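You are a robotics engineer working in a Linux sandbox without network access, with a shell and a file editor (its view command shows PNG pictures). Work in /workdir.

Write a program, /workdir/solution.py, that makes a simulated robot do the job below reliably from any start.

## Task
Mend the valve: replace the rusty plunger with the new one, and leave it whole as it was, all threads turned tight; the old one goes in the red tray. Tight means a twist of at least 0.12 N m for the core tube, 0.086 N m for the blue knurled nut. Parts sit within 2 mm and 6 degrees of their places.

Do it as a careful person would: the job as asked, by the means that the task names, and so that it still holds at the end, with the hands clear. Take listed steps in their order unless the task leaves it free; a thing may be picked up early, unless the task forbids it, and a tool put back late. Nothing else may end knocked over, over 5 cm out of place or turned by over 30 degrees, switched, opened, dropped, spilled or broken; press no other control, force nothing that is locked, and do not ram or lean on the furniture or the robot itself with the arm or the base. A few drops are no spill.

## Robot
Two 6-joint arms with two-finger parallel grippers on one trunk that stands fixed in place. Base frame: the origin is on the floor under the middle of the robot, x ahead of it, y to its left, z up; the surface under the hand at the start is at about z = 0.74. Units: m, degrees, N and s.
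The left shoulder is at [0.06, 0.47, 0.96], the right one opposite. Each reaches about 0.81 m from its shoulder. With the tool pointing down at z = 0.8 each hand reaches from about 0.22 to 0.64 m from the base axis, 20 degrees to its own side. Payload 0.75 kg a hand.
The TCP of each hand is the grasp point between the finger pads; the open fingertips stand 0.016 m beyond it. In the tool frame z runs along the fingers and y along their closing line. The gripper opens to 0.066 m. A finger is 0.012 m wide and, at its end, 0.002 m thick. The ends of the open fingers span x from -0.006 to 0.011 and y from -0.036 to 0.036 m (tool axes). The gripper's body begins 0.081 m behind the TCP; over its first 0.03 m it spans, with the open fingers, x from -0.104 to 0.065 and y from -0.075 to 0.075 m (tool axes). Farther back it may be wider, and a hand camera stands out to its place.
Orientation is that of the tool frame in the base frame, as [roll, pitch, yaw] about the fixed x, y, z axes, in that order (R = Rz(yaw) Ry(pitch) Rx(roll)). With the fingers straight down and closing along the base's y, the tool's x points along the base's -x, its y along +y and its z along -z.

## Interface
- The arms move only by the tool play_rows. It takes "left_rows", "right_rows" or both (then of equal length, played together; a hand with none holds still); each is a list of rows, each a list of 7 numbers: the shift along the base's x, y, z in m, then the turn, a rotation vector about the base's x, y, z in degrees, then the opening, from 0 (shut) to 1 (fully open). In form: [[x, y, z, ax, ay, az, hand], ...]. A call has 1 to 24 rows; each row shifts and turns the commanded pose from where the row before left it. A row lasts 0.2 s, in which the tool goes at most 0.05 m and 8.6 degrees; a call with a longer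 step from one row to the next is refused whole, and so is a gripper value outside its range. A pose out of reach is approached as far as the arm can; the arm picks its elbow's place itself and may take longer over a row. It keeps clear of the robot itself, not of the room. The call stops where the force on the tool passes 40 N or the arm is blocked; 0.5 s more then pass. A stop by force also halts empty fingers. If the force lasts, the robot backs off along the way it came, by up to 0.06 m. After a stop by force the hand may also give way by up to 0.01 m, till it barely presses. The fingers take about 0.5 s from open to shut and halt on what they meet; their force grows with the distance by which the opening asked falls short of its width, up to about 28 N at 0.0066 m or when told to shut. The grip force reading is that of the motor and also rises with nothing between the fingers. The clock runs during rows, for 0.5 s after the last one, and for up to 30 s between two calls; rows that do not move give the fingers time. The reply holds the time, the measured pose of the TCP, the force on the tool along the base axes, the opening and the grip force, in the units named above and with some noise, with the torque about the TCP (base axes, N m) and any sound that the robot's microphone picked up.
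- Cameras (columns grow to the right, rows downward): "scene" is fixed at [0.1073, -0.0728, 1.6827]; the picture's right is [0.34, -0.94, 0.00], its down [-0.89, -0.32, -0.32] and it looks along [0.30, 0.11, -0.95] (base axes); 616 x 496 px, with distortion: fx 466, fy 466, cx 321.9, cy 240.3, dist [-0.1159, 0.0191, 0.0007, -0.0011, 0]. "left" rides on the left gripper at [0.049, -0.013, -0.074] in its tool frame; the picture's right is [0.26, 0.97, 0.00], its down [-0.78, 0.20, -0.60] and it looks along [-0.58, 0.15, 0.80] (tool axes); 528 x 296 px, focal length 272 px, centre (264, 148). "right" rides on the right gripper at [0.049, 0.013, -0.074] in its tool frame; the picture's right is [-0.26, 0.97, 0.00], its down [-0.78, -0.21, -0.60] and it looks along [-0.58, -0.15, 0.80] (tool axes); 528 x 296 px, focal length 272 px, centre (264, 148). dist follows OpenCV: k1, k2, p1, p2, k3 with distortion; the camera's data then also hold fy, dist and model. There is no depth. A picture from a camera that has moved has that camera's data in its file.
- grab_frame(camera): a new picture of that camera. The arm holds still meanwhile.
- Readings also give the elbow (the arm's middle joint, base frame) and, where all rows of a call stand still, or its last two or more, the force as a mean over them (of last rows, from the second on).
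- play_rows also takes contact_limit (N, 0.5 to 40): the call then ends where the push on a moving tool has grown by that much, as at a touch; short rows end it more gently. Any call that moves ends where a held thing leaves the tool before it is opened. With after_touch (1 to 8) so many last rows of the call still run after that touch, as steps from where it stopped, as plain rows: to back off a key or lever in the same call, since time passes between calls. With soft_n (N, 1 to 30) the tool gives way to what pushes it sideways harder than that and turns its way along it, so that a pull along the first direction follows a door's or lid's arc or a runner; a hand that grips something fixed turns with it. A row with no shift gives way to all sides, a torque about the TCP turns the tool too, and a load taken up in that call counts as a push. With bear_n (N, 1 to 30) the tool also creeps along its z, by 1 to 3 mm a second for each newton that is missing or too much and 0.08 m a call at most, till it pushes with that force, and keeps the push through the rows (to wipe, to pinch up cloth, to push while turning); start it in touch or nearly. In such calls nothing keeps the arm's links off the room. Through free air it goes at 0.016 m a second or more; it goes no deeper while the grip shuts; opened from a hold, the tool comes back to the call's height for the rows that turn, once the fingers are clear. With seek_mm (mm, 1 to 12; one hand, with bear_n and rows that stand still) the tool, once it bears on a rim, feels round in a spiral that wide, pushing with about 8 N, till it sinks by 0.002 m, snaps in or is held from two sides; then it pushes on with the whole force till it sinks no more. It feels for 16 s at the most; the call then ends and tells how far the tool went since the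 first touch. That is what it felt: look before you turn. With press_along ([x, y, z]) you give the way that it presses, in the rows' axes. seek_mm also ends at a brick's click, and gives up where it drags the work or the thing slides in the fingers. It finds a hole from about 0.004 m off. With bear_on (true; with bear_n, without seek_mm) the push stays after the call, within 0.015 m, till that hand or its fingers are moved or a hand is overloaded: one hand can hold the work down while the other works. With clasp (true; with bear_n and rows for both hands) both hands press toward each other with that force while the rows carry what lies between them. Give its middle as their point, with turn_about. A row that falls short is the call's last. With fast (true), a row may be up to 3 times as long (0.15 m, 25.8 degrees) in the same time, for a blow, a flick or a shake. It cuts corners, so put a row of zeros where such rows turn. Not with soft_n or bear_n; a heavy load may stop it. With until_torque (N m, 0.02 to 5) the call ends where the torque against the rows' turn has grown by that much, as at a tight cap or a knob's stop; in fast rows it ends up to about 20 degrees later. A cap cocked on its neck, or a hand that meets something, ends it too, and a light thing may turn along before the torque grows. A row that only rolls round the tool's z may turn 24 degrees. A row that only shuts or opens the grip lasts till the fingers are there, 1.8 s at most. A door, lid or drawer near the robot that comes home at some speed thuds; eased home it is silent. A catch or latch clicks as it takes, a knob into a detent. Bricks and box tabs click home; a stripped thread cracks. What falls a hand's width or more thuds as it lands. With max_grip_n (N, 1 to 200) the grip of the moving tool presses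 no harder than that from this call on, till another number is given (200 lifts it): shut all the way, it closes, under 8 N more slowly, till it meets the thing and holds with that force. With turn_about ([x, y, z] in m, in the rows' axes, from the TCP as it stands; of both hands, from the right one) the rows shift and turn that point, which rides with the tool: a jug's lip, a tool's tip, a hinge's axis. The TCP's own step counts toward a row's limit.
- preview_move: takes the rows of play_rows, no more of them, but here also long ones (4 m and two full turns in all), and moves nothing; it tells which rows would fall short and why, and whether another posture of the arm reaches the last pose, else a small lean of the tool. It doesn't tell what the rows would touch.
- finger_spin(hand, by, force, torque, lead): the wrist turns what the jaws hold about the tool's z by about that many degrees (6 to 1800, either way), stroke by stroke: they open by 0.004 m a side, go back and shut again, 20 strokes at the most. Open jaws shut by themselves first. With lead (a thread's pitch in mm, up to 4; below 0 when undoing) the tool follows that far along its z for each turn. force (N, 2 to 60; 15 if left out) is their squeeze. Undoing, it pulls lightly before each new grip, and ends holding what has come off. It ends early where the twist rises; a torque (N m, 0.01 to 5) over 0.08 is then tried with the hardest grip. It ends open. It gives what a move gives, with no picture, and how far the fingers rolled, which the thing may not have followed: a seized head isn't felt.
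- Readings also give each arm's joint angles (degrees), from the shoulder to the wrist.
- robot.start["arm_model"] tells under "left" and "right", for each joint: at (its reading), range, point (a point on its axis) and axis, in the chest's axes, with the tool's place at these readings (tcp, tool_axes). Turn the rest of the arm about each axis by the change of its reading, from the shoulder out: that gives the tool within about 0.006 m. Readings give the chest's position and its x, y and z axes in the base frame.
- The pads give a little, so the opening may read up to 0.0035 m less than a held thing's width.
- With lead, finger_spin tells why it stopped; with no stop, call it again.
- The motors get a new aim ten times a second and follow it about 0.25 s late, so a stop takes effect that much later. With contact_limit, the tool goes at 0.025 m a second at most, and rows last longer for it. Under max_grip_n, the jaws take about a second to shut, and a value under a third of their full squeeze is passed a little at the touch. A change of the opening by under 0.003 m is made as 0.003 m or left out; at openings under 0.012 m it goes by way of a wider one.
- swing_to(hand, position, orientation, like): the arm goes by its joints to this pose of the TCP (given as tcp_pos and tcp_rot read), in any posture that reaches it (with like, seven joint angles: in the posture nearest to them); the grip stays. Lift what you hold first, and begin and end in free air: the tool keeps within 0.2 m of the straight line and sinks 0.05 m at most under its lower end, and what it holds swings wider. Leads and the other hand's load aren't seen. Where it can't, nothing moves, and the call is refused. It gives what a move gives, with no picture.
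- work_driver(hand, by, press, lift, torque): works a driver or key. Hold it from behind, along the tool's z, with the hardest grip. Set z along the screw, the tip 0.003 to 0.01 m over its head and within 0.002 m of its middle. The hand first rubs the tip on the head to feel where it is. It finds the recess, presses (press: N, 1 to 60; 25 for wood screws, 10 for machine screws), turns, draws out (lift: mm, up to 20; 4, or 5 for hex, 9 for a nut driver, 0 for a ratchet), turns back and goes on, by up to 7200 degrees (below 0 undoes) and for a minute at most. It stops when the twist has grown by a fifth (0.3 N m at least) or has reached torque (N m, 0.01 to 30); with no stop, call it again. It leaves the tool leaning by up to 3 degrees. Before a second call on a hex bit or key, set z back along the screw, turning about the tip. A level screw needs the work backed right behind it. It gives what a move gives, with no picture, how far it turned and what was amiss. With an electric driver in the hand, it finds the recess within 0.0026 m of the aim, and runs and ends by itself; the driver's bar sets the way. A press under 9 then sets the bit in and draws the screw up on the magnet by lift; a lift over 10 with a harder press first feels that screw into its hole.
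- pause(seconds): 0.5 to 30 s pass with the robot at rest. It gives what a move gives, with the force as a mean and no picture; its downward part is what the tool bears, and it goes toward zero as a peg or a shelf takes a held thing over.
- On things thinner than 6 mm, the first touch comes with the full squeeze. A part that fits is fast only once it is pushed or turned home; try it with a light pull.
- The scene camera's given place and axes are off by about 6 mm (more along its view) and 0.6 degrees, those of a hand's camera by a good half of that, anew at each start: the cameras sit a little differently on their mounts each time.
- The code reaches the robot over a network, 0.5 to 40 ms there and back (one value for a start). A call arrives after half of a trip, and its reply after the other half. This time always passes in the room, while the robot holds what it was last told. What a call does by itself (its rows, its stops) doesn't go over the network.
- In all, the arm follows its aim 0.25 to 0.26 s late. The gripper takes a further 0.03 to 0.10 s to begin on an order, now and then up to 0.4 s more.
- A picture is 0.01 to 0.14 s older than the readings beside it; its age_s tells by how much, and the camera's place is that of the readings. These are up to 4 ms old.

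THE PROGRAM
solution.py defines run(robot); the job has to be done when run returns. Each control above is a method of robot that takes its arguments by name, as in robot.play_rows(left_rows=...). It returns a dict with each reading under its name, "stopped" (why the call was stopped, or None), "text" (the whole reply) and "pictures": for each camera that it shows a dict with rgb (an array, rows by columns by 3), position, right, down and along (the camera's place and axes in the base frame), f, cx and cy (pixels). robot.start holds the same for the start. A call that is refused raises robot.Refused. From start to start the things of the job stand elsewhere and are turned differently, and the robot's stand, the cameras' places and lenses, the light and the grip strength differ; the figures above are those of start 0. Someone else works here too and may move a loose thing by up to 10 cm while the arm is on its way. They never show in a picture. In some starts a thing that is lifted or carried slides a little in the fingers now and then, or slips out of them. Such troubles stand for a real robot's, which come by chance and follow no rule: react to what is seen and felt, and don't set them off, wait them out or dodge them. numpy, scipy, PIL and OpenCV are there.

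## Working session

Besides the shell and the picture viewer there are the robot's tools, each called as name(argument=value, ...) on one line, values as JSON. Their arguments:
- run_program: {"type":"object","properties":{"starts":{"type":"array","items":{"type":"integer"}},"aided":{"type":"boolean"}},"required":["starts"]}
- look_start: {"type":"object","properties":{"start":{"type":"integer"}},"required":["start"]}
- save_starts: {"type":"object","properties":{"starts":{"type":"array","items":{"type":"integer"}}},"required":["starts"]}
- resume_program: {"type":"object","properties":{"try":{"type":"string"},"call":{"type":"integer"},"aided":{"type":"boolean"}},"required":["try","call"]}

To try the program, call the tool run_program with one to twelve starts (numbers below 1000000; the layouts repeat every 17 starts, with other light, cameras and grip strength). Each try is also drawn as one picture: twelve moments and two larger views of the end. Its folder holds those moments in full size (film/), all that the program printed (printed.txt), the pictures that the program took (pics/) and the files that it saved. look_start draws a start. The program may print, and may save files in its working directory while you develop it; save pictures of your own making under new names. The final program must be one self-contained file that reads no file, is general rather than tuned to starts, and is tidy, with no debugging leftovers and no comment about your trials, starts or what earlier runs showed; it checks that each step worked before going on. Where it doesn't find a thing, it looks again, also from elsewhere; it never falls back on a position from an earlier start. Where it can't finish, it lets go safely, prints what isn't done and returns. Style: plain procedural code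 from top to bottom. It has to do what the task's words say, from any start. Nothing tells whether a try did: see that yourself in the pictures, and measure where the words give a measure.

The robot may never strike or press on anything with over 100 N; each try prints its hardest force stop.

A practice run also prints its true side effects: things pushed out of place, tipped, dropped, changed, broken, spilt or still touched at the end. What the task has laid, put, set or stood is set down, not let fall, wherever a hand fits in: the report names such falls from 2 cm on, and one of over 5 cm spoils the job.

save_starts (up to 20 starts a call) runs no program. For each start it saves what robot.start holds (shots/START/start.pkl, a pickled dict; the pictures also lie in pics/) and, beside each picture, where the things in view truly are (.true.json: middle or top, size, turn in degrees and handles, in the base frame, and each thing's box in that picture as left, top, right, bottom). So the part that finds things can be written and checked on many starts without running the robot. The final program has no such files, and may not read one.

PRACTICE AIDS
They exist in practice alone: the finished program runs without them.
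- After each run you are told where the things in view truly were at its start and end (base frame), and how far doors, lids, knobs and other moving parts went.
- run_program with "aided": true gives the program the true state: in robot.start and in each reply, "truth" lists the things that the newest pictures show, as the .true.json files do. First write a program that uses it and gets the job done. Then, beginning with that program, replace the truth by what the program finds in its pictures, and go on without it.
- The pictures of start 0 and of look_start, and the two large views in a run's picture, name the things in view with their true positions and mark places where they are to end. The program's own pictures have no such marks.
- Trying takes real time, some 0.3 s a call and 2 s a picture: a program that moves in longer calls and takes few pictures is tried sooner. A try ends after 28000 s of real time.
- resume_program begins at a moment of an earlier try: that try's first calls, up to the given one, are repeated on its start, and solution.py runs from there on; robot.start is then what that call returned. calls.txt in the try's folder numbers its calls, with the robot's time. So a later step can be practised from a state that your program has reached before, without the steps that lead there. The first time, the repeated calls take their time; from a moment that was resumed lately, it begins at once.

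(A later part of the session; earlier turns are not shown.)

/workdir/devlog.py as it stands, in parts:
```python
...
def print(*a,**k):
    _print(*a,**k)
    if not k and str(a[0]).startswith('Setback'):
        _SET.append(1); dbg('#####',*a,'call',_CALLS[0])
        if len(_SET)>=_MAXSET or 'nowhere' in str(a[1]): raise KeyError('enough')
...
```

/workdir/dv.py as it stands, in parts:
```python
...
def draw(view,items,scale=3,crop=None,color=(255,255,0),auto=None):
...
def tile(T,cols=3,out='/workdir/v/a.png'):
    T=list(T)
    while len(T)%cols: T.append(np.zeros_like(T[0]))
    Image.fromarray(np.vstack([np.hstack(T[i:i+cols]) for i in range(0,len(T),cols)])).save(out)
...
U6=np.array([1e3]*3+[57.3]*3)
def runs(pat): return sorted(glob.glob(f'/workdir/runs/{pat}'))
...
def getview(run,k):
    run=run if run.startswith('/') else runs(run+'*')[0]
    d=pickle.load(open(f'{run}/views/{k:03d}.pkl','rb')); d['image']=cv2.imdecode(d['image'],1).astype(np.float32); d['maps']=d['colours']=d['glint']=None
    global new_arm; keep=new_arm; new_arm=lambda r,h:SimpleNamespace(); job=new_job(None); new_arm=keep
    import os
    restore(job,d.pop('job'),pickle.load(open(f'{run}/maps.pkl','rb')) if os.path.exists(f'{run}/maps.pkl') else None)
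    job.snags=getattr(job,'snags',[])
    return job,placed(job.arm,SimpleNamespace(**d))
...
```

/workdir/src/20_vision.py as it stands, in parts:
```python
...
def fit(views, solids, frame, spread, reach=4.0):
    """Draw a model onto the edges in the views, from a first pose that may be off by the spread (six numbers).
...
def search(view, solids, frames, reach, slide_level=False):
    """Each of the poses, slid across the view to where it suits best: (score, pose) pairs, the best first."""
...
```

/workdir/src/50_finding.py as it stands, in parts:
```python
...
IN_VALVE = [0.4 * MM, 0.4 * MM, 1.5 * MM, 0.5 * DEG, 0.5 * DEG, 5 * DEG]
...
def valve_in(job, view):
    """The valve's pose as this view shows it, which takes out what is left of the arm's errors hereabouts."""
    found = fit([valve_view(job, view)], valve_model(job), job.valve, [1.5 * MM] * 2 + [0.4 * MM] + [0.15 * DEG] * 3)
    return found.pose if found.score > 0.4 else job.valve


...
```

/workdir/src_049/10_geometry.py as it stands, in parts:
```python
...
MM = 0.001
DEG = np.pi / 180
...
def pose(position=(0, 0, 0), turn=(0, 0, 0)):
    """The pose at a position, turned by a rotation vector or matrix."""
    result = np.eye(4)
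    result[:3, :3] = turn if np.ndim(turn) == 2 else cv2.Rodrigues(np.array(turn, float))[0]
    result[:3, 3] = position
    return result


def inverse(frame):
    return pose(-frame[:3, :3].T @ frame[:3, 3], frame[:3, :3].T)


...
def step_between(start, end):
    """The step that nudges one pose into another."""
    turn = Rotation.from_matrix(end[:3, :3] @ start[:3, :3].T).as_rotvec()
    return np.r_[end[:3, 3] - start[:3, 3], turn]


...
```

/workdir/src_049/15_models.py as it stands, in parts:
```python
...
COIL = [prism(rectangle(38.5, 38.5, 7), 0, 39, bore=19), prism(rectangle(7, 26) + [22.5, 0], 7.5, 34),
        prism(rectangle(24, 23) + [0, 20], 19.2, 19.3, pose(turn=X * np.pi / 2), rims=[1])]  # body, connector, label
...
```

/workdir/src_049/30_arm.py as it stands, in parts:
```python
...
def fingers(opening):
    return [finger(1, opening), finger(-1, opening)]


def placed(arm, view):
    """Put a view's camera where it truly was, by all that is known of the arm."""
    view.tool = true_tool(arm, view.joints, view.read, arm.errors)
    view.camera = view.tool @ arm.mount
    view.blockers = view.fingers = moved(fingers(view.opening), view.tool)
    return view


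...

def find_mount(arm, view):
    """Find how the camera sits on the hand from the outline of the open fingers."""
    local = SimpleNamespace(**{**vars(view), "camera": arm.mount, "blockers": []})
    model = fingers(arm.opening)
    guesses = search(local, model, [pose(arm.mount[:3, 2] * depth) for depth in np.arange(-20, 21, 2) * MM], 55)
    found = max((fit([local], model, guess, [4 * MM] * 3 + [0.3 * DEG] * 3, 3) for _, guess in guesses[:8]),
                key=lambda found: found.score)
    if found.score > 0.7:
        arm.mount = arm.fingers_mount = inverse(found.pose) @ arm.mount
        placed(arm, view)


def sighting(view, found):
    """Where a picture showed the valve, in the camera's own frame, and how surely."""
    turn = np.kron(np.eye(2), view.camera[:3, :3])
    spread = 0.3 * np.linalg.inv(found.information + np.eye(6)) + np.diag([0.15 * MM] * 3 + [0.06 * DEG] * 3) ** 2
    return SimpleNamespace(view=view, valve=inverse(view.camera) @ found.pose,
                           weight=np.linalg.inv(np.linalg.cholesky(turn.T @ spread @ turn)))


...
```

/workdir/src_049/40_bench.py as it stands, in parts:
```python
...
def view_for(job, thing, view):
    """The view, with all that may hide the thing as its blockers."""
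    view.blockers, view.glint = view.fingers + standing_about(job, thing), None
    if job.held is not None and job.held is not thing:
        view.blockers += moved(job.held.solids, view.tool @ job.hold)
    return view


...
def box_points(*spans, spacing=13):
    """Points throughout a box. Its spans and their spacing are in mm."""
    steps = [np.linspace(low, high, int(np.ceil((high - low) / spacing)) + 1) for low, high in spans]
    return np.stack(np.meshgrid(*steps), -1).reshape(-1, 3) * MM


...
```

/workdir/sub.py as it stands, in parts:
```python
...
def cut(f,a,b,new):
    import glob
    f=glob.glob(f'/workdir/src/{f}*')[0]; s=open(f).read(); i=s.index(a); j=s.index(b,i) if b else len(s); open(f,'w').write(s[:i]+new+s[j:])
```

```bash
cd /workdir && cat > t72.py <<'E'
from dv import *
T=[]
for run,k in [('051_start107',26),('051_start107',28),('051_start107',29),('051_start107',30)]:
    job,v=getview(run,k); valve=valve_in(job,v)
    for q in (0,-1):
        seat=valve@job.coil.seat@pose(turn=Z*q*np.pi/2)
        f=fit([view_for(job,job.coil,v)],COIL,seat,IN_VALVE,2)
        print(k,q,round(f.score,3),f.count)
        T.append(draw(v,[(COIL,f.pose)],scale=3,auto=(440,440)))
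tile(T,4)
E
python t72.py; awk '/> tighten nut/{f=1} f' runs/051_start107/dev.txt | awk '/call 1259/{g=1} g' | head -120 | cut -c1-130 | grep -v valve
```

```text
26 0 0.65 169
26 -1 0.672 195
28 0 0.643 160
28 -1 0.614 168
29 0 0.631 192
29 -1 0.448 199
30 0 0.665 160
30 -1 0.631 168
      > stroke_in nut False call 1259
        .  1718.3 [357.7 159.1 872.7] tilt [-0.1 -0.4] q6 153 F [-0.8, 1.9, -0.1] Tz 0.12 op 0.0269 24.4  
        .  1719.2 [357.7 159.1 872.6] tilt [-0.1 -0.5] q6 146 F [0.0, -0.9, 0.3] Tz 0.17 op 0.0269 24.1  
        .  1720.2 [357.7 159.1 872.6] tilt [-0.  -0.5] q6 144 F [0.7, -0.8, -0.4] Tz 0.14 op 0.0269 24.0  
        .  1721.1 [357.7 159.1 872.6] tilt [-0.  -0.5] q6 137 F [0.6, 0.9, -0.6] Tz 0.06 op 0.0269 23.4  
        .  1722.0 [357.6 158.4 872.5] tilt [-0.  -0.6] q6 130 F [-0.9, -0.9, -0.5] Tz 0.25 op 0.027 24.2  
        .  1722.9 [357.6 158.2 872.6] tilt [ 0.  -0.6] q6 129 F [0.3, -1.2, 0.2] Tz 0.22 op 0.027 23.8  
        .  1723.8 [357.4 157.9 872.6] tilt [ 0.  -0.7] q6 126 F [0.1, -1.7, -0.4] Tz 0.05 op 0.0267 24.0  
        .  1724.7 [356.9 158.  872.5] tilt [-0.  -0.5] q6 119 F [-1.0, -0.1, 1.3] Tz 0.16 op 0.0263 24.2  
        .  1725.6 [357.  158.1 872.5] tilt [ 0.  -0.6] q6 117 F [-0.8, -0.6, -0.7] Tz 0.21 op 0.0262 23.9  
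        .  1726.5 [357.  157.9 872.5] tilt [-0.  -0.6] q6 116 F [1.5, -3.1, 1.0] Tz 0.19 op 0.0262 24.0  
        .  1727.5 [356.9 158.  872.5] tilt [ 0.  -0.6] q6 113 F [0.1, 0.6, -0.4] Tz 0.23 op 0.0262 24.2  
        .  1728.4 [356.8 157.6 872.5] tilt [-0.  -0.7] q6 111 F [-1.0, -0.6, -0.3] Tz 0.25 op 0.0262 23.8  
      < stroke_in 0.8349
      .  1729.5 [356.4 157.1 872.6] tilt [ 0.1 -0.6] q6 112 F [0.2, 0.2, 1.0] Tz -0.07 op 0.0262 24.1  
      .  1730.6 [356.2 156.7 872.6] tilt [ 0.  -0.8] q6 112 F [-1.1, -0.6, -0.7] Tz -0.01 op 0.0442 0.1  
      > grip_thread nut 2.793 call 1273
        .  1731.9 [356.  156.9 872.6] tilt [-0.1 -0.7] q6 160 F [-0.4, 1.8, -1.1] Tz -0.02 op 0.0442 0.0  
        look 122 call 1275
          .  1733.1 [357.8 159.  872.8] tilt [ 0.5 -0.1] q6 160 F [0.1, 1.0, -0.7] Tz -0.06 op 0.0442 0.0  
        = settle <[357.3 158.8 872.6] z[   0    0 -100] y-66> -> True
          .  1734.7 [357.7 158.9 872.8] tilt [0.6 0.1] q6 161 F [1.4, 0.3, 0.1] Tz -0.09 op 0.0269 24.0  
          .  1735.6 [357.6 158.9 872.8] tilt [0.6 0.1] q6 161 F [0.9, 0.3, 0.2] Tz -0.07 op 0.027 23.5  
        = shut_on nut 0.028 -> True
      < grip_thread <[357.3 158.8 853.3] z[  0   0 100] y30>
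      > stroke_in nut True call 1278
        .  1736.5 [357.6 158.8 872.8] tilt [ 0.5 -0. ] q6 159 F [-1.5, -0.9, -1.1] Tz 0.15 op 0.027 24.5  
        .  1737.5 [357.7 158.7 872.8] tilt [ 0.5 -0.1] q6 157 F [-0.1, 0.5, 0.1] Tz 0.22 op 0.0269 24.1  
        .  1738.4 [357.7 158.3 873. ] tilt [ 0.6 -0.1] q6 155 F [0.5, -0.3, -0.6] Tz 0.22 op 0.0269 23.7  
        .  1739.3 [357.6 158.6 873. ] tilt [ 0.5 -0. ] q6 153 F [-1.9, 0.2, 0.3] Tz 0.06 op 0.0267 23.4  
        .  1740.2 [357.6 158.3 873.1] tilt [ 0.6 -0.1] q6 152 F [0.3, -0.8, -0.6] Tz 0.1 op 0.0265 22.9  
        .  1741.1 [357.4 158.3 873.1] tilt [ 0.5 -0.1] q6 149 F [-1.8, 1.7, 0.3] Tz 0.11 op 0.0263 21.9  
        .  1742.0 [357.5 158.3 873.1] tilt [ 0.5 -0.1] q6 147 F [0.6, -0.1, 0.4] Tz 0.19 op 0.0263 22.3  
        .  1742.9 [357.5 158.1 873.1] tilt [ 0.5 -0.1] q6 145 F [0.3, -0.8, 0.1] Tz 0.21 op 0.0262 22.1  
        .  1743.8 [357.5 158.1 873.1] tilt [ 0.6 -0.2] q6 144 F [0.2, 0.5, 0.0] Tz 0.21 op 0.0262 22.0  
        .  1744.8 [357.5 158.1 873.2] tilt [ 0.5 -0.2] q6 141 F [-0.7, 0.4, 0.4] Tz 0.25 op 0.0263 21.9  
        .  1745.7 [357.5 158.  873.2] tilt [ 0.5 -0.2] q6 140 F [-0.5, 0.2, 0.9] Tz 0.28 op 0.0263 22.9  
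      < stroke_in 0.3684
      .  1746.8 [357.5 157.  873.1] tilt [ 0.7 -0.3] q6 139 F [1.6, 0.5, -0.6] Tz -0.15 op 0.0263 22.9  
      .  1747.9 [357.1 156.5 873.2] tilt [ 0.5 -0.4] q6 140 F [0.9, -0.6, -1.3] Tz -0.07 op 0.0442 0.2  
      > grip_thread nut 2.793 call 1291
        .  1749.0 [357.1 157.8 873.3] tilt [ 0.5 -0.1] q6 160 F [-0.4, 0.9, -0.2] Tz -0.08 op 0.0442 0.0  
        look 123 call 1293
          .  1750.2 [356.5 159.3 873.3] tilt [0.4 0.4] q6 160 F [-1.6, 2.4, -1.2] Tz -0.05 op 0.0442 0.2  
          .  1751.3 [358.1 159.2 873.3] tilt [0.8 0.3] q6 160 F [-0.6, 1.4, -1.0] Tz -0.06 op 0.0442 0.1  
          .  1752.4 [358.4 157.8 873.4] tilt [ 0.9 -0. ] q6 160 F [0.9, -0.7, 0.3] Tz -0.03 op 0.0442 0.1  
          .  1753.5 [356.8 158.4 873.3] tilt [0.4 0.2] q6 160 F [2.0, -1.2, -0.6] Tz -0.08 op 0.0442 0.1  
        = settle <[357.3 158.7 872.5] z[   0    0 -100] y-66> -> True
          .  1755.2 [357.7 158.7 873.4] tilt [0.6 0.2] q6 160 F [1.0, 0.7, 0.4] Tz 0.0 op 0.027 24.4  
          .  1756.1 [357.7 158.7 873.4] tilt [0.6 0.2] q6 160 F [0.5, -0.5, -0.1] Tz 0.01 op 0.027 24.1  
        = shut_on nut 0.028 -> True
      < grip_thread <[357.3 158.7 853.2] z[  0   0 100] y30>
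      > stroke_in nut True call 1299
        .  1757.0 [357.7 158.7 873.4] tilt [0.7 0.1] q6 159 F [1.6, -0.5, 0.0] Tz 0.2 op 0.027 24.0  
        .  1757.9 [357.5 158.9 873.4] tilt [0.6 0.3] q6 157 F [-1.2, 1.7, -0.4] Tz 0.21 op 0.0269 24.1  
        .  1758.8 [357.7 158.7 873.4] tilt [0.7 0.2] q6 155 F [1.3, -0.3, -0.4] Tz 0.21 op 0.0269 24.1  
        .  1759.7 [357.5 159.  873.4] tilt [0.5 0.3] q6 153 F [-0.5, 1.7, -0.4] Tz 0.12 op 0.0267 23.4  
        .  1760.6 [357.5 158.8 873.5] tilt [0.6 0.3] q6 151 F [-0.5, 0.7, 0.1] Tz 0.06 op 0.0265 23.0  
        .  1761.5 [357.6 158.6 873.5] tilt [0.6 0.3] q6 149 F [1.0, -0.3, 0.5] Tz 0.17 op 0.0265 22.2  
        .  1762.5 [357.6 158.6 873.5] tilt [0.7 0.2] q6 147 F [1.3, -1.1, 0.4] Tz 0.19 op 0.0263 21.8  
        .  1763.4 [357.5 158.9 873.5] tilt [0.6 0.3] q6 145 F [-1.3, 1.5, -0.4] Tz 0.21 op 0.0262 22.7  
        .  1764.3 [357.6 158.6 873.5] tilt [0.6 0.2] q6 143 F [0.4, -1.6, -0.2] Tz 0.22 op 0.0262 22.9  
        .  1765.2 [357.5 158.6 873.6] tilt [0.6 0.2] q6 141 F [-0.1, 1.6, -0.4] Tz 0.29 op 0.0263 22.3  
        .  1766.1 [357.7 158.2 873.6] tilt [0.6 0.1] q6 140 F [1.5, -1.5, 0.2] Tz 0.31 op 0.0265 22.8  
      < stroke_in 0.361
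      .  1767.2 [357.4 157.5 873.7] tilt [0.7 0. ] q6 140 F [-0.5, 2.5, 0.0] Tz -0.09 op 0.0265 22.7  
      .  1768.3 [357.7 157.3 873.8] tilt [0.8 0. ] q6 140 F [0.6, 0.1, -0.3] Tz -0.05 op 0.0444 0.1  
      > grip_thread nut 2.793 call 1312
        .  1769.4 [357.  157.3 873.8] tilt [0.6 0.1] q6 160 F [0.7, 0.1, -1.0] Tz -0.08 op 0.0444 0.0  
        look 124 call 1314
          .  1770.6 [356.9 159.6 872.4] tilt [0.4 0.7] q6 160 F [-2.5, 3.6, 0.6] Tz -0.09 op 0.0444 0.0  
          .  1771.8 [357.7 159.  872.1] tilt [0.7 0.6] q6 160 F [-0.6, 2.6, 0.1] Tz -0.08 op 0.0444 0.0  
        = settle <[357.4 158.6 872.5] z[   0    0 -100] y-66> -> True
          .  1772.9 [357.7 159.  872.1] tilt [0.6 0.6] q6 160 F [-1.7, 2.8, 0.1] Tz -0.07 op 0.027 23.7  
          .  1773.8 [357.7 158.9 872.1] tilt [0.6 0.7] q6 160 F [-2.5, 3.1, 0.1] Tz -0.08 op 0.027 23.9  
        = shut_on nut 0.028 -> True
      < grip_thread <[357.4 158.6 853.2] z[  0   0 100] y30>
      > stroke_in nut True call 1318
        .  1774.7 [357.7 158.9 872.1] tilt [0.6 0.7] q6 159 F [-2.3, 2.1, 0.0] Tz 0.25 op 0.027 23.9  
        .  1775.6 [357.7 158.9 872.1] tilt [0.6 0.7] q6 157 F [-1.8, 1.7, 0.0] Tz 0.22 op 0.0269 23.6  
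        .  1776.5 [357.7 158.8 872.1] tilt [0.6 0.7] q6 156 F [-2.3, 2.5, 1.3] Tz 0.23 op 0.0269 23.6  
        .  1777.4 [357.7 158.7 872.1] tilt [0.6 0.7] q6 153 F [-2.1, 1.3, 0.3] Tz 0.17 op 0.0267 23.8  
        .  1778.3 [357.6 158.5 872.1] tilt [0.6 0.7] q6 151 F [-1.2, 0.5, 0.3] Tz 0.11 op 0.0265 23.9  
        .  1779.2 [357.6 158.5 872.1] tilt [0.6 0.7] q6 150 F [-1.6, 2.5, 0.4] Tz 0.14 op 0.0265 24.4  
        .  1780.2 [357.6 158.7 872.1] tilt [0.6 0.8] q6 147 F [-0.6, 3.2, 0.2] Tz 0.19 op 0.0263 23.5  
        .  1781.1 [357.6 158.8 872.1] tilt [0.6 0.8] q6 146 F [-2.4, 2.7, 0.4] Tz 0.27 op 0.0262 24.2  
        .  1782.0 [357.6 158.8 872.1] tilt [0.6 0.8] q6 144 F [-0.4, 2.1, 0.5] Tz 0.34 op 0.0262 24.2  
      < stroke_in 0.2848
      .  1783.1 [357.5 159.  872.2] tilt [0.7 0.9] q6 144 F [-0.2, 1.1, -3.5] Tz -0.1 op 0.0263 23.9  
      .  1784.0 [357.1 158.7 872.3] tilt [0.6 0.9] q6 144 F [-0.4, 0.6, 0.1] Tz -0.03 op 0.0442 0.1  
      > grip_thread nut 2.793 call 1329
        .  1784.9 [356.5 158.4 872.4] tilt [0.4 0.9] q6 160 F [-0.9, 2.1, -0.9] Tz -0.08 op 0.0442 0.1  
        look 125 call 1331
          .  1786.1 [357.7 159.4 872.5] tilt [0.8 1.2] q6 160 F [0.5, 1.3, -0.6] Tz -0.09 op 0.0442 0.0  
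        = settle <[357.3 158.9 872.3] z[   0    0 -100] y-67> -> True
          .  1787.8 [357.4 159.2 872.5] tilt [0.8 1.2] q6 160 F [-1.3, 1.5, 0.8] Tz -0.05 op 0.027 24.1  
          .  1788.7 [357.4 159.2 872.5] tilt [0.8 1.2] q6 160 F [-1.2, 1.9, 0.0] Tz -0.04 op 0.027 23.9  
        = shut_on nut 0.028 -> True
      < grip_thread <[357.3 158.9 853. ] z[  0   0 100] y30>
      > stroke_in nut True call 1334
        .  1789.6 [357.5 159.2 872.5] tilt [0.9 1.3] q6 159 F [0.0, -0.8, -0.2] Tz 0.15 op 0.027 23.6  
        .  1790.5 [357.6 159.  872.5] tilt [0.8 1.2] q6 157 F [0.5, -2.0, -0.9] Tz 0.21 op 0.027 23.8  
        .  1791.4 [357.6 158.6 872.6] tilt [0.9 1.1] q6 155 F [0.3, -1.7, -0.4] Tz 0.17 op 0.0269 23.4  
        .  1792.3 [357.6 158.1 872.5] tilt [1. 1.] q6 153 F [0.8, -1.2, -0.5] Tz 0.04 op 0.0266 22.9  
        .  1793.2 [357.4 158.2 872.6] tilt [0.9 1. ] q6 151 F [-1.3, 0.9, 0.2] Tz 0.11 op 0.0265 22.7  
        .  1794.1 [357.5 158.3 872.6] tilt [0.9 1. ] q6 149 F [0.6, -1.1, 0.0] Tz 0.18 op 0.0263 22.5  
        .  1795.0 [357.5 158.2 872.6] tilt [0.9 1. ] q6 147 F [0.7, -0.2, -1.0] Tz 0.25 op 0.0263 22.5  
        .  1796.0 [357.6 158.1 872.6] tilt [0.9 0.9] q6 145 F [0.1, -1.3, 1.2] Tz 0.23 op 0.0263 22.0  
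      < stroke_in 0.2664
      .  1797.1 [357.5 158.3 872.7] tilt [0.9 1. ] q6 145 F [0.3, 1.8, -0.4] Tz -0.12 op 0.0263 22.6  
      .  1798.2 [356.4 157.1 872.8] tilt [0.9 1. ] q6 145 F [-0.2, 1.0, -0.5] Tz -0.04 op 0.0442 0.1  
      > grip_thread nut 2.793 call 1344
        .  1799.3 [356.1 157.2 872.8] tilt [0.8 1.1] q6 160 F [-1.0, 1.8, -0.5] Tz 0.0 op 0.0442 0.0  
        look 126 call 1346
          .  1800.5 [357.1 158.8 873. ] tilt [1.1 1.5] q6 160 F [-1.2, 1.1, -1.0] Tz -0.06 op 0.0442 0.1  
```

View /workdir/v/a.png

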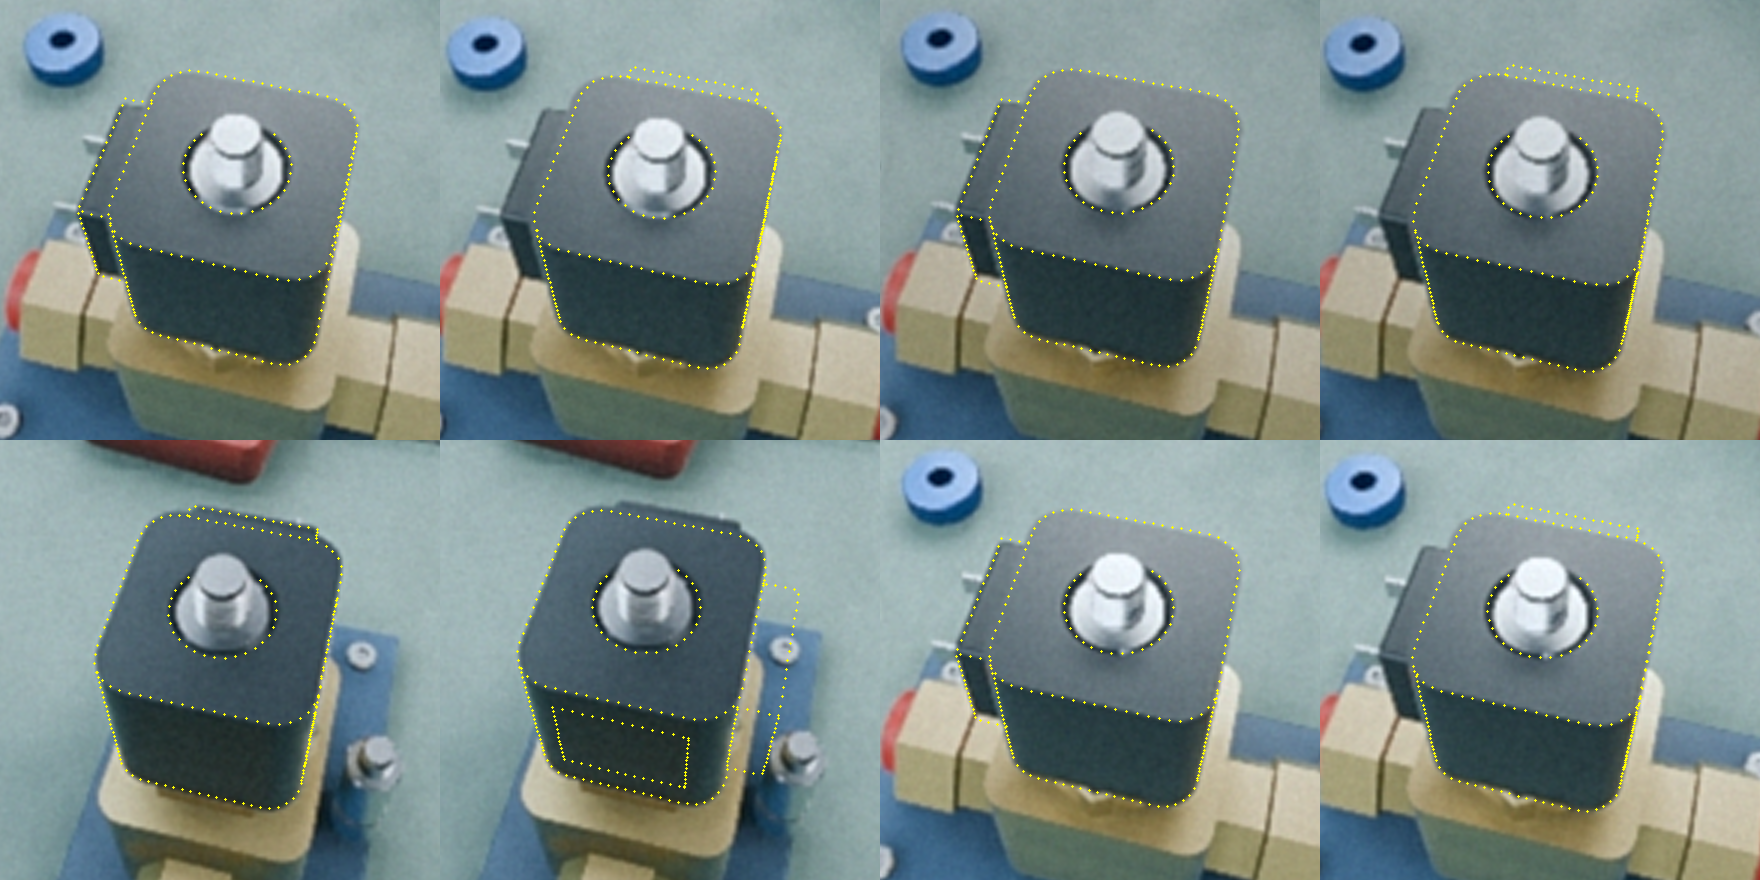

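```bash
cd /workdir && cat > t73.py <<'E'
import glob,re,numpy as np
np.set_printoptions(precision=2,suppress=True,linewidth=220)
out=[]
for r in sorted(glob.glob('runs/0[45]*_start*')):
    try: L=open(r+'/dev.txt').read().split('\n')
    except: continue
    st=[];cur=None
    for l in L:
        if '> stroke_in nut' in l: cur=dict(near='True' in l,T=[],op=[],g=[],q=[])
        elif cur is not None:
            m=re.search(r'q6 (-?\d+) .*Tz (-?[\d.]+) op ([\d.]+) ([\d.]+)',l)
            if m and l.startswith('        ') : cur['q'].append(int(m[1])); cur['T'].append(float(m[2])); cur['op'].append(float(m[3])); cur['g'].append(float(m[4]))
            else:
                m=re.search(r'< stroke_in ([\d.]+)',l); cur['went']=float(m[1])*57.3 if m else None; st.append(cur); cur=None
    if not st: continue
    idle=np.median(sum([s['T'] for s in st[:4]],[]))
    out.append((np.median(st[0]['g']),r[5:],idle,[(round(s['went']),np.round(np.array(s['T'][-7:])-idle,2)) for s in st if s['went'] is not None][:3]))
for o in sorted(out,key=lambda o:o[0]): print('%.0f'%o[0],o[1],'%.2f'%o[2],' '.join(f'{a}:{(b*100).round().astype(int)}' for a,b in o[3]))
E
python t73.py
```

```text
22 045_start37 0.07 255:[-2 -2  1  2 15 18 18] 17:[11  6  0 19 12 25 20] 21:[ 5 11  7 12 14 19 23]
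23 045_start67 0.08 31:[ 1  6  8  2 20 18] 3:[18 21]
24 051_start107 0.08 48:[14 -3  8 13 11 15 17] 21:[ 2  3 11 13 13 17 20] 21:[-2  9 11 13 14 21 23]
24 045_start34 0.09 291:[ 7 14 12 14 12 15 16] 3:[17 16]
26 048_start79 0.07 293:[11 10 12  8 14 16 18] 3:[22 18]
26 045_start39 0.09 284:[-1 -1  7  5  6 24 25] 12:[  8 -10  -1   2   2  15  15]
26 048_start78 0.08 262:[-1  2 -1  0 11 15 21] 11:[10  6 -2  9 15 22]
26 049_start90 0.09 19:[ 2 10 10 18 17] 25:[-4  1  7 12 13 22 25] 3:[21 24]
27 049_start85 0.07 288:[-1  5 -4  5  7 21 19] 13:[14 13  7  0 -2 15 17]
28 051_start106 0.09 269:[-4 -2 -1  2  8 16 19] 11:[15 12  0  4 13 30]
28 049_start98 0.09 257:[ 1  1  3 15 12 14 17] 15:[10  8  6 -8 13 14 18] 11:[ 2 -5 -5  3 16 19]
29 048_start71 0.10 276:[-2 -4  3 -2 12 15 22] 7:[ 8 13 22 26]
29 045_start42 0.09 253:[ 0 -1  1  4  1 17 16] 3:[18 32]
30 048_start84 0.10 278:[ 1  1 -2 16 14 18 20] 2:[19 22]
30 051_start103 0.09 267:[-1 -5 -1  2  4 20 15] 3:[17 20]
30 048_start80 0.10 294:[15 14 13  7  5 21 24] 3:[24 24]
30 049_start97 0.10 285:[ 1  4 10  7 12 20 26] 17:[10  9 10  8 13 27 34] 3:[24 18]
30 049_start101 0.08 25:[10 12 12  7 13 18 21] 5:[13 27 24]
31 045_start38 0.07 275:[ 8 10 12 14 15 16 18] 3:[21 23]
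31 049_start91 0.08 285:[ 1  2 -1  4 14 22 24] 3:[24 16]
31 051_start114 0.08 309:[ 4 -1  3  5  8 20 19] 7:[ 5  8 16 19]
31 048_start77 0.07 43:[-1  1  3  3  2 16 19] 3:[19 18]
32 045_start35 0.07 260:[-2  2  3  1  5 18 22] 3:[22 22]
32 049_start86 0.08 267:[-2  4  3  6  6 20 24] 3:[18 16]
33 045_start45 0.07 269:[ 1  0  2  2  9 18 18] 3:[18 18]
33 046_start58 0.07 269:[-5 -1  0  7 14 16 17] 3:[22 23]
33 048_start73 0.08 30:[ 5  9  8  0 12 17 25] 13:[12 21 12 -3  5 15 23]
33 051_start105 0.08 273:[ 1  3 14 21 12 18 24] 7:[ 2  4 13 33]
33 051_start113 0.08 285:[-3 -2  1 10 13 16 21] 3:[20 24]
33 048_start75 0.07 276:[-2  0  9  0  7 29 23] 3:[29 30]
33 051_start94 0.08 8:[18 21]
33 046_start62 0.07 269:[-1 -4  2  2 14 22 22] 3:[28 30]
33 048_start76 0.10 275:[14 10 12 14  2 19 22] 3:[29 38]
33 045_start43 0.08 59:[-2  5  7 13  1 19 26] 3:[15 27]
33 046_start56 0.08 278:[-2 -1  3 15 14 18 18] 5:[ 9 17 21]
33 045_start46 0.10 15:[ 6 19 18]
33 048_start69 0.08 260:[-2 -2  6  4  6 16 17] 7:[ 6  2 20 21]
33 049_start88 0.08 274:[ 4  3 -4  2  0 17 21] 5:[ 9 17 17]
33 045_start41 0.07 298:[11  9 10 13 14 19 17] 3:[25 29]
33 048_start68 0.08 287:[ 3  2 12 12 13 16 20] 13:[ 6 12  2 12 13 26 28]
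33 048_start82 0.09 273:[-1  1 11 14 13 18 15] 7:[15 12 16 20]
33 045_start36 0.09 318:[ 4 -1  3  0  9 17 22] 9:[13  2 11 16 25]
33 051_start95 0.08 275:[10 -1 12 12 13 21 26] 3:[16 20]
```

```bash
cd /workdir && cat sub.py; cat > t74.py <<'E'
from dv import *
import os,time
def mount(arm,image,v,n):
    local = SimpleNamespace(**{**vars(v), "camera": arm.given_mount, "blockers": [], 'image':image,'maps':None})
    model = fingers(v.opening)
    guesses = search(local, model, [pose(arm.given_mount[:3, 2] * depth) for depth in np.arange(-20, 21, 2) * MM], 55)
    fits=[fit([local], model, guess, [4 * MM] * 3 + [0.3 * DEG] * 3, 3) for _, guess in guesses[:n]]
    for (s,g),f in zip(guesses,fits): print('%.2f'%s,(g[:3,3]*1e3).round(1),'%.2f'%f.score,(step_between(arm.given_mount,inverse(f.pose) @ arm.given_mount)*U6).round(1))
job,v=getview('051_start104',0)
t=time.time(); mount(job.arm,v.image,v,21); print(time.time()-t)
ims=[getview('051_start104',k)[1].image for k in range(8)]
mount(job.arm,np.mean(ims,0),v,21)
print()
mount(job.arm,np.mean(ims,0)/4,v,21)
E
python t74.py
```

```text
def sub(f,a,b):
    import glob
    f=glob.glob(f'/workdir/src/{f}*')[0] if not f.endswith('.py') else f
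    s=open(f).read(); assert s.count(a)==1,(f,a,s.count(a)); open(f,'w').write(s.replace(a,b))
def cut(f,a,b,new):
    import glob
    f=glob.glob(f'/workdir/src/{f}*')[0]; s=open(f).read(); i=s.index(a); j=s.index(b,i) if b else len(s); open(f,'w').write(s[:i]+new+s[j:])
0.68 [4.4 3.2 0.3] 0.82 [-5.5 -3.2  4.4 -0.1 -0.   0.5]
0.66 [3.7 3.6 2.3] 0.61 [-4.9 -2.8  2.6 -0.1 -0.   0.6]
0.66 [ 5.5  1.8 -3.2] 0.82 [-5.5 -3.2  4.4 -0.1 -0.   0.5]
0.61 [ 6.2  1.4 -5.2] 0.60 [-6.2 -1.9  7.3 -0.4 -0.1  0.8]
0.58 [ 5.   2.7 -1.6] 0.82 [-5.5 -3.2  4.4 -0.1 -0.   0.5]
0.56 [2.9 3.8 4.4] 0.47 [-3.6 -2.1 -1.3 -0.2  0.   0.9]
0.52 [2.  3.9 6.6] 0.66 [-1.4 -5.4 -9.3 -0.2  0.1  0.3]
0.49 [ 0.1  4.  10.8] 0.61 [ -0.2  -4.9 -12.8  -0.3   0.1   0.5]
0.49 [0.9 3.9 8.6] 0.61 [ -0.7  -5.1 -11.4  -0.2   0.1   0.4]
0.49 [ 7.   1.1 -7.3] 0.59 [-6.5 -1.4  8.2 -0.4 -0.1  0.9]
0.47 [-0.6  4.1 13. ] 0.48 [  0.6  -4.7 -14.7  -0.3   0.1   0.4]
0.46 [ 8.1  1.2 -9.6] 0.57 [-6.6 -1.2  8.7 -0.5 -0.1  1. ]
0.44 [  9.    1.  -11.8] 0.40 [-8.  -1.1  9.3 -0.2  0.   0.1]
0.44 [-1.3  4.2 15.2] 0.48 [  2.1  -4.5 -17.8  -0.1   0.    0.1]
0.43 [ 11.7  -0.1 -17.8] 0.25 [-11.4   0.1  18.7   0.2   0.   -0.4]
0.43 [ 10.    0.6 -13.7] 0.33 [-9.   0.  11.8 -0.1 -0.  -0. ]
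0.42 [ 10.9   0.4 -15.9] 0.25 [-10.3  -0.3  15.8   0.1  -0.   -0.3]
0.42 [-2.3  4.2 17.2] 0.49 [  2.3  -4.4 -18.3  -0.1   0.    0.1]
0.41 [ 12.5  -0.5 -19.7] 0.25 [-11.9   0.6  20.    0.2   0.   -0.4]
0.39 [-2.9  4.3 19.4] 0.48 [  2.7  -4.3 -19.6  -0.1   0.    0.2]
0.38 [-4.   4.1 21.6] 0.47 [  3.4  -4.  -21.8  -0.2   0.1   0.3]
0.17396211624145508
0.67 [4.4 3.2 0.3] 0.82 [-5.5 -3.2  4.3 -0.1 -0.   0.5]
0.66 [3.7 3.6 2.3] 0.82 [-5.5 -3.2  4.3 -0.1 -0.   0.5]
0.65 [ 5.5  1.8 -3.2] 0.82 [-5.5 -3.2  4.4 -0.1 -0.   0.5]
0.59 [ 6.2  1.4 -5.2] 0.66 [-5.7 -2.9  5.2 -0.2 -0.1  0.5]
0.58 [ 5.   2.7 -1.6] 0.82 [-5.5 -3.2  4.3 -0.1 -0.   0.5]
0.56 [2.9 3.8 4.4] 0.40 [-3.2 -4.5 -3.3 -0.1  0.   0.3]
0.52 [2.  3.9 6.6] 0.64 [-1.7 -5.5 -8.5 -0.1  0.1  0.2]
0.49 [1.2 4.  8.7] 0.61 [ -0.8  -5.1 -11.   -0.2   0.1   0.4]
0.48 [ 0.1  4.  10.8] 0.61 [ -0.8  -5.1 -11.1  -0.2   0.1   0.4]
0.47 [ 6.8  1.  -7.3] 0.62 [-6.  -2.4  6.3 -0.3 -0.1  0.7]
0.46 [-0.6  4.1 13. ] 0.58 [ -0.2  -4.9 -12.6  -0.2   0.1   0.5]
0.44 [-1.3  4.2 15.2] 0.43 [  1.8  -4.6 -17.4  -0.3   0.    0.3]
0.44 [ 8.1  1.2 -9.6] 0.61 [-6.2 -2.   7.  -0.3 -0.1  0.8]
0.42 [  9.    1.  -11.8] 0.59 [-6.4 -1.6  7.9 -0.4 -0.1  0.9]
0.41 [-2.3  4.2 17.2] 0.44 [  2.9  -4.2 -20.2  -0.3   0.1   0.3]
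0.41 [ 10.    0.6 -13.7] 0.34 [-8.6 -0.3 10.9 -0.3  0.   0.1]
0.40 [ 11.7  -0.1 -17.8] 0.21 [-10.8   0.4  17.9   0.   -0.   -0. ]
0.40 [-2.9  4.3 19.4] 0.44 [  3.   -4.2 -20.5  -0.3   0.1   0.3]
0.39 [ 10.9   0.4 -15.9] 0.34 [-9.2  0.5 12.6 -0.1 -0.   0.1]
0.38 [-4.   4.1 21.6] 0.44 [  3.1  -4.1 -20.9  -0.2   0.    0.3]
0.37 [ 12.5  -0.5 -19.7] 0.22 [-11.6   0.8  20.4  -0.   -0.    0. ]

0.42 [4.4 3.2 0.3] 0.65 [-5.5 -3.2  4.3 -0.1 -0.   0.5]
0.40 [3.7 3.6 2.3] 0.65 [-5.5 -3.2  4.3 -0.1 -0.   0.5]
0.39 [ 5.5  1.8 -3.2] 0.65 [-5.5 -3.2  4.3 -0.1 -0.   0.5]
0.36 [ 5.   2.5 -1.4] 0.65 [-5.5 -3.2  4.3 -0.1 -0.   0.5]
0.34 [2.9 3.8 4.4] 0.82 [-4.1 -6.5 -1.5  0.1 -0.  -0.3]
0.34 [ 6.2  1.4 -5.2] 0.65 [-5.5 -3.2  4.4 -0.1 -0.   0.4]
0.32 [2.  3.9 6.6] 0.55 [-2.2 -5.7 -7.1 -0.1  0.   0.1]
0.30 [1.2 4.  8.7] 0.55 [-1.9 -5.6 -7.9 -0.1  0.1  0.2]
0.29 [ 0.5  4.1 10.9] 0.54 [-1.7 -5.5 -8.5 -0.1  0.   0.2]
0.28 [ 6.7  0.9 -7.2] 0.65 [-5.5 -3.2  4.4 -0.1 -0.   0.4]
0.28 [-0.6  4.1 13. ] 0.52 [ -1.   -5.2 -10.3  -0.2   0.1   0.3]
0.27 [-1.3  4.2 15.2] 0.51 [ -0.8  -5.1 -11.1  -0.2   0.1   0.4]
0.25 [ 7.7 -0.1 -8. ] 0.61 [-5.5 -3.3  4.3 -0.1 -0.   0.4]
0.25 [ 8.3 -0.7 -9.8] 0.33 [-7.8 -1.3  8.9 -0.2  0.   0.1]
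0.25 [-1.9  4.4 17.3] 0.50 [ -0.6  -5.  -11.7  -0.2   0.1   0.4]
0.25 [  9.   -1.3 -11.5] 0.30 [-8.4 -0.6 10.3 -0.2  0.   0.1]
0.24 [  9.8  -1.8 -13.3] 0.28 [-8.8 -0.1 11.4 -0.1  0.   0.1]
0.24 [-2.9  4.3 19.4] 0.47 [ -0.1  -4.9 -13.   -0.2   0.1   0.5]
0.24 [ 10.4  -2.3 -15.1] 0.29 [-9.3  0.6 12.8  0.  -0.  -0. ]
0.23 [ 11.3  -2.9 -16.7] 0.31 [-9.9  1.3 14.5  0.1 -0.  -0. ]
0.23 [-3.6  4.3 21.7] 0.44 [  0.3  -4.7 -14.1  -0.3   0.1   0.6]
```

```bash
cd /workdir && ls shots | wc -l; python - <<'E'
from sub import *
cut('30','def find_mount','def sighting','''def find_mount(arm, view):
    """Find how the camera sits on the hand from the outline of the open fingers.

    The picture is dimmed, so that the faint edges between the fingers' facets count for little.
    """
    local = SimpleNamespace(**{**vars(view), "camera": arm.mount, "blockers": [], "image": view.image / 4})
    model, offsets = fingers(arm.opening), box_points((-6, 6), (-6, 6), (0, 0), spacing=6)
    frames = [pose(arm.mount[:3, :3] @ (offset + Z * depth * MM)) for offset in offsets for depth in range(-20, 21, 2)]
    found = max((fit([local], model, guess, [4 * MM] * 3 + [0.3 * DEG] * 3, 3)
                 for _, guess in search(local, model, frames, 30)[:20]), key=lambda found: found.score)
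    if found.score > 0.55:
        arm.mount = arm.fingers_mount = inverse(found.pose) @ arm.mount
        placed(arm, view)


''')
E
cat > t75.py <<'E'
from dv import *
import dv,os,time
seen={}
for r in runs('0[3-5]*_start*'):
    if os.path.exists(r+'/views/007.pkl'): seen[int(r.split('start')[-1])]=r
_f=dv.fit; S=[]
def f(*a,**k):
    r=_f(*a,**k); S.append(r); return r
dv.fit=f
for s,r in sorted(seen.items()):
    old=getview(r,1)[0].arm.fingers_mount; line=[]
    for k in (0,1,3):
        job,v=getview(r,k); job.arm.mount=job.arm.given_mount; job.arm.fingers_mount=None; S.clear()
        find_mount(job.arm,v); best=max(S,key=lambda x:x.score)
        other=max([x.score for x in S if np.linalg.norm(x.pose[:3,3]-best.pose[:3,3])>1.5*MM],default=0)
        d=np.linalg.norm(step_between(old,job.arm.mount)[:3])*1e3
        line.append('%.2f/%.2f d%.1f%s'%(best.score,other,d,'***' if d>1 else ''))
    print(s,*line,end=' || ' )
E
time python t75.py
```

```text
17
0 0.77/0.54 d0.0 0.80/0.55 d0.0 0.79/0.57 d0.0 || 1 0.81/0.63 d0.0 0.81/0.59 d0.1 0.78/0.57 d0.0 || 2 0.82/0.62 d0.0 0.82/0.60 d0.0 0.77/0.52 d0.0 || 3 0.80/0.64 d0.0 0.84/0.63 d0.1 0.78/0.56 d0.1 || 4 0.84/0.67 d0.0 0.84/0.64 d0.0 0.84/0.60 d0.0 || 5 0.84/0.65 d0.0 0.86/0.66 d0.0 0.81/0.62 d0.1 || 6 0.84/0.63 d0.0 0.83/0.62 d0.0 0.81/0.60 d0.0 || 7 0.75/0.56 d0.0 0.84/0.63 d0.2 0.74/0.53 d0.2 || 8 0.84/0.59 d0.0 0.83/0.55 d0.1 0.82/0.55 d0.0 || 9 0.85/0.65 d0.1 0.88/0.69 d0.2 0.82/0.60 d0.1 || 10 0.81/0.65 d0.1 0.82/0.63 d0.1 0.79/0.49 d0.1 || 11 0.73/0.67 d0.2 0.83/0.72 d0.3 0.79/0.60 d0.3 || 12 0.78/0.58 d0.0 0.74/0.54 d0.0 0.77/0.53 d0.0 || 13 0.80/0.61 d0.1 0.82/0.61 d0.0 0.79/0.61 d0.1 || 14 0.79/0.64 d0.0 0.76/0.61 d0.1 0.80/0.58 d0.1 || 15 0.81/0.69 d0.5 0.88/0.71 d0.4 0.86/0.62 d0.4 || 16 0.81/0.64 d0.0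 0.84/0.22 d0.0 0.75/0.58 d0.0 || 18 0.76/0.63 d0.0 0.79/0.63 d0.0 0.75/0.55 d0.0 || Traceback (most recent call last):
  File "/workdir/t75.py", line 11, in <module>
    old=getview(r,1)[0].arm.fingers_mount; line=[]
        ~~~~~~~^^^^^
  File "/workdir/dv.py", line 52, in getview
    d=pickle.load(open(f'{run}/views/{k:03d}.pkl','rb')); d['image']=cv2.imdecode(d['image'],1).astype(np.float32); d['maps']=d['colours']=d['glint']=None
                                                                     ~~~~~~~~~~~~^^^^^^^^^^^^^^
cv2.error: OpenCV(4.12.0) /io/opencv/modules/imgcodecs/src/loadsave.cpp:1268: error: (-215:Assertion failed) buf.checkVector(1, CV_8U) > 0 in function 'imdecode_'


real	0m17.570s
user	0m17.221s
sys	0m0.536s
```

```bash
cd /workdir && sed -i 's/    old=getview(r,1)\[0\].arm.fingers_mount; line=\[\]/    try: old=getview(r,1)[0].arm.fingers_mount; line=[]\n    except Exception: continue/; s/    print(s,\*line,end=.*/    R.append((s,line))/; s/^dv.fit=f/dv.fit=f; R=[]/' t75.py && cat >> t75.py <<'E'
print(len(R)); 
for s,line in R:
    if '***' in ' '.join(line) or min(float(l[:4])-float(l[5:9]) for l in line)<0.11 or min(float(l[:4]) for l in line)<0.72: print(s,*line)
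E
time python t75.py
```

```text
82
11 0.73/0.67 d0.2 0.83/0.72 d0.3 0.79/0.60 d0.3
24 0.71/0.64 d0.0 0.86/0.70 d0.2 0.77/0.59 d0.2
36 0.74/0.53 d0.0 0.79/0.00 d0.1 0.71/0.33 d0.1
41 0.73/0.68 d0.1 0.86/0.72 d0.3 0.79/0.61 d0.2
45 0.70/0.60 d0.0 0.79/0.58 d0.1 0.68/0.44 d0.1
57 0.82/0.64 d7.5*** 0.82/0.62 d7.6*** 0.79/0.54 d7.6***
61 0.79/0.58 d0.0 0.80/0.57 d0.0 0.71/0.51 d0.1
62 0.73/0.63 d0.1 0.86/0.69 d0.4 0.79/0.55 d0.3
67 0.72/0.50 d0.1 0.77/0.53 d0.1 0.71/0.48 d0.1
79 0.71/0.59 d0.0 0.84/0.63 d0.2 0.75/0.57 d0.1
104 0.85/0.70 d6.8*** 0.83/0.68 d6.9*** 0.80/0.59 d6.9***
105 0.77/0.54 d0.0 0.74/0.52 d0.1 0.70/0.47 d0.1
109 0.68/0.57 d0.0 0.80/0.59 d0.3 0.72/0.51 d0.2
113 0.68/0.57 d0.1 0.81/0.58 d0.2 0.73/0.56 d0.1
real	1m13.421s
user	1m11.256s
sys	0m2.288s
```

save_starts(starts=[200,201,202,203,204,205,206,207,208,209,210,211,212,213,214,215,216,217,218,219])

```text
shots/200: start.pkl, pics/000_scene.true.json, pics/000_right.true.json, pics/000_left.true.json
shots/201: start.pkl, pics/000_scene.true.json, pics/000_right.true.json, pics/000_left.true.json
shots/202: start.pkl, pics/000_scene.true.json, pics/000_right.true.json, pics/000_left.true.json
shots/203: start.pkl, pics/000_scene.true.json, pics/000_right.true.json, pics/000_left.true.json
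shots/204: start.pkl, pics/000_scene.true.json, pics/000_right.true.json, pics/000_left.true.json
shots/205: start.pkl, pics/000_scene.true.json, pics/000_right.true.json, pics/000_left.true.json
shots/206: start.pkl, pics/000_scene.true.json, pics/000_right.true.json, pics/000_left.true.json
shots/207: start.pkl, pics/000_scene.true.json, pics/000_right.true.json, pics/000_left.true.json
shots/208: start.pkl, pics/000_scene.true.json, pics/000_right.true.json, pics/000_left.true.json
shots/209: start.pkl, pics/000_scene.true.json, pics/000_right.true.json, pics/000_left.true.json
shots/210: start.pkl, pics/000_scene.true.json, pics/000_right.true.json, pics/000_left.true.json
shots/211: start.pkl, pics/000_scene.true.json, pics/000_right.true.json, pics/000_left.true.json
shots/212: start.pkl, pics/000_scene.true.json, pics/000_right.true.json, pics/000_left.true.json
shots/213: start.pkl, pics/000_scene.true.json, pics/000_right.true.json, pics/000_left.true.json
shots/214: start.pkl, pics/000_scene.true.json, pics/000_right.true.json, pics/000_left.true.json
shots/215: start.pkl, pics/000_scene.true.json, pics/000_right.true.json, pics/000_left.true.json
shots/216: start.pkl, pics/000_scene.true.json, pics/000_right.true.json, pics/000_left.true.json
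shots/217: start.pkl, pics/000_scene.true.json, pics/000_right.true.json, pics/000_left.true.json
shots/218: start.pkl, pics/000_scene.true.json, pics/000_right.true.json, pics/000_left.true.json
shots/219: start.pkl, pics/000_scene.true.json, pics/000_right.true.json, pics/000_left.true.json
```

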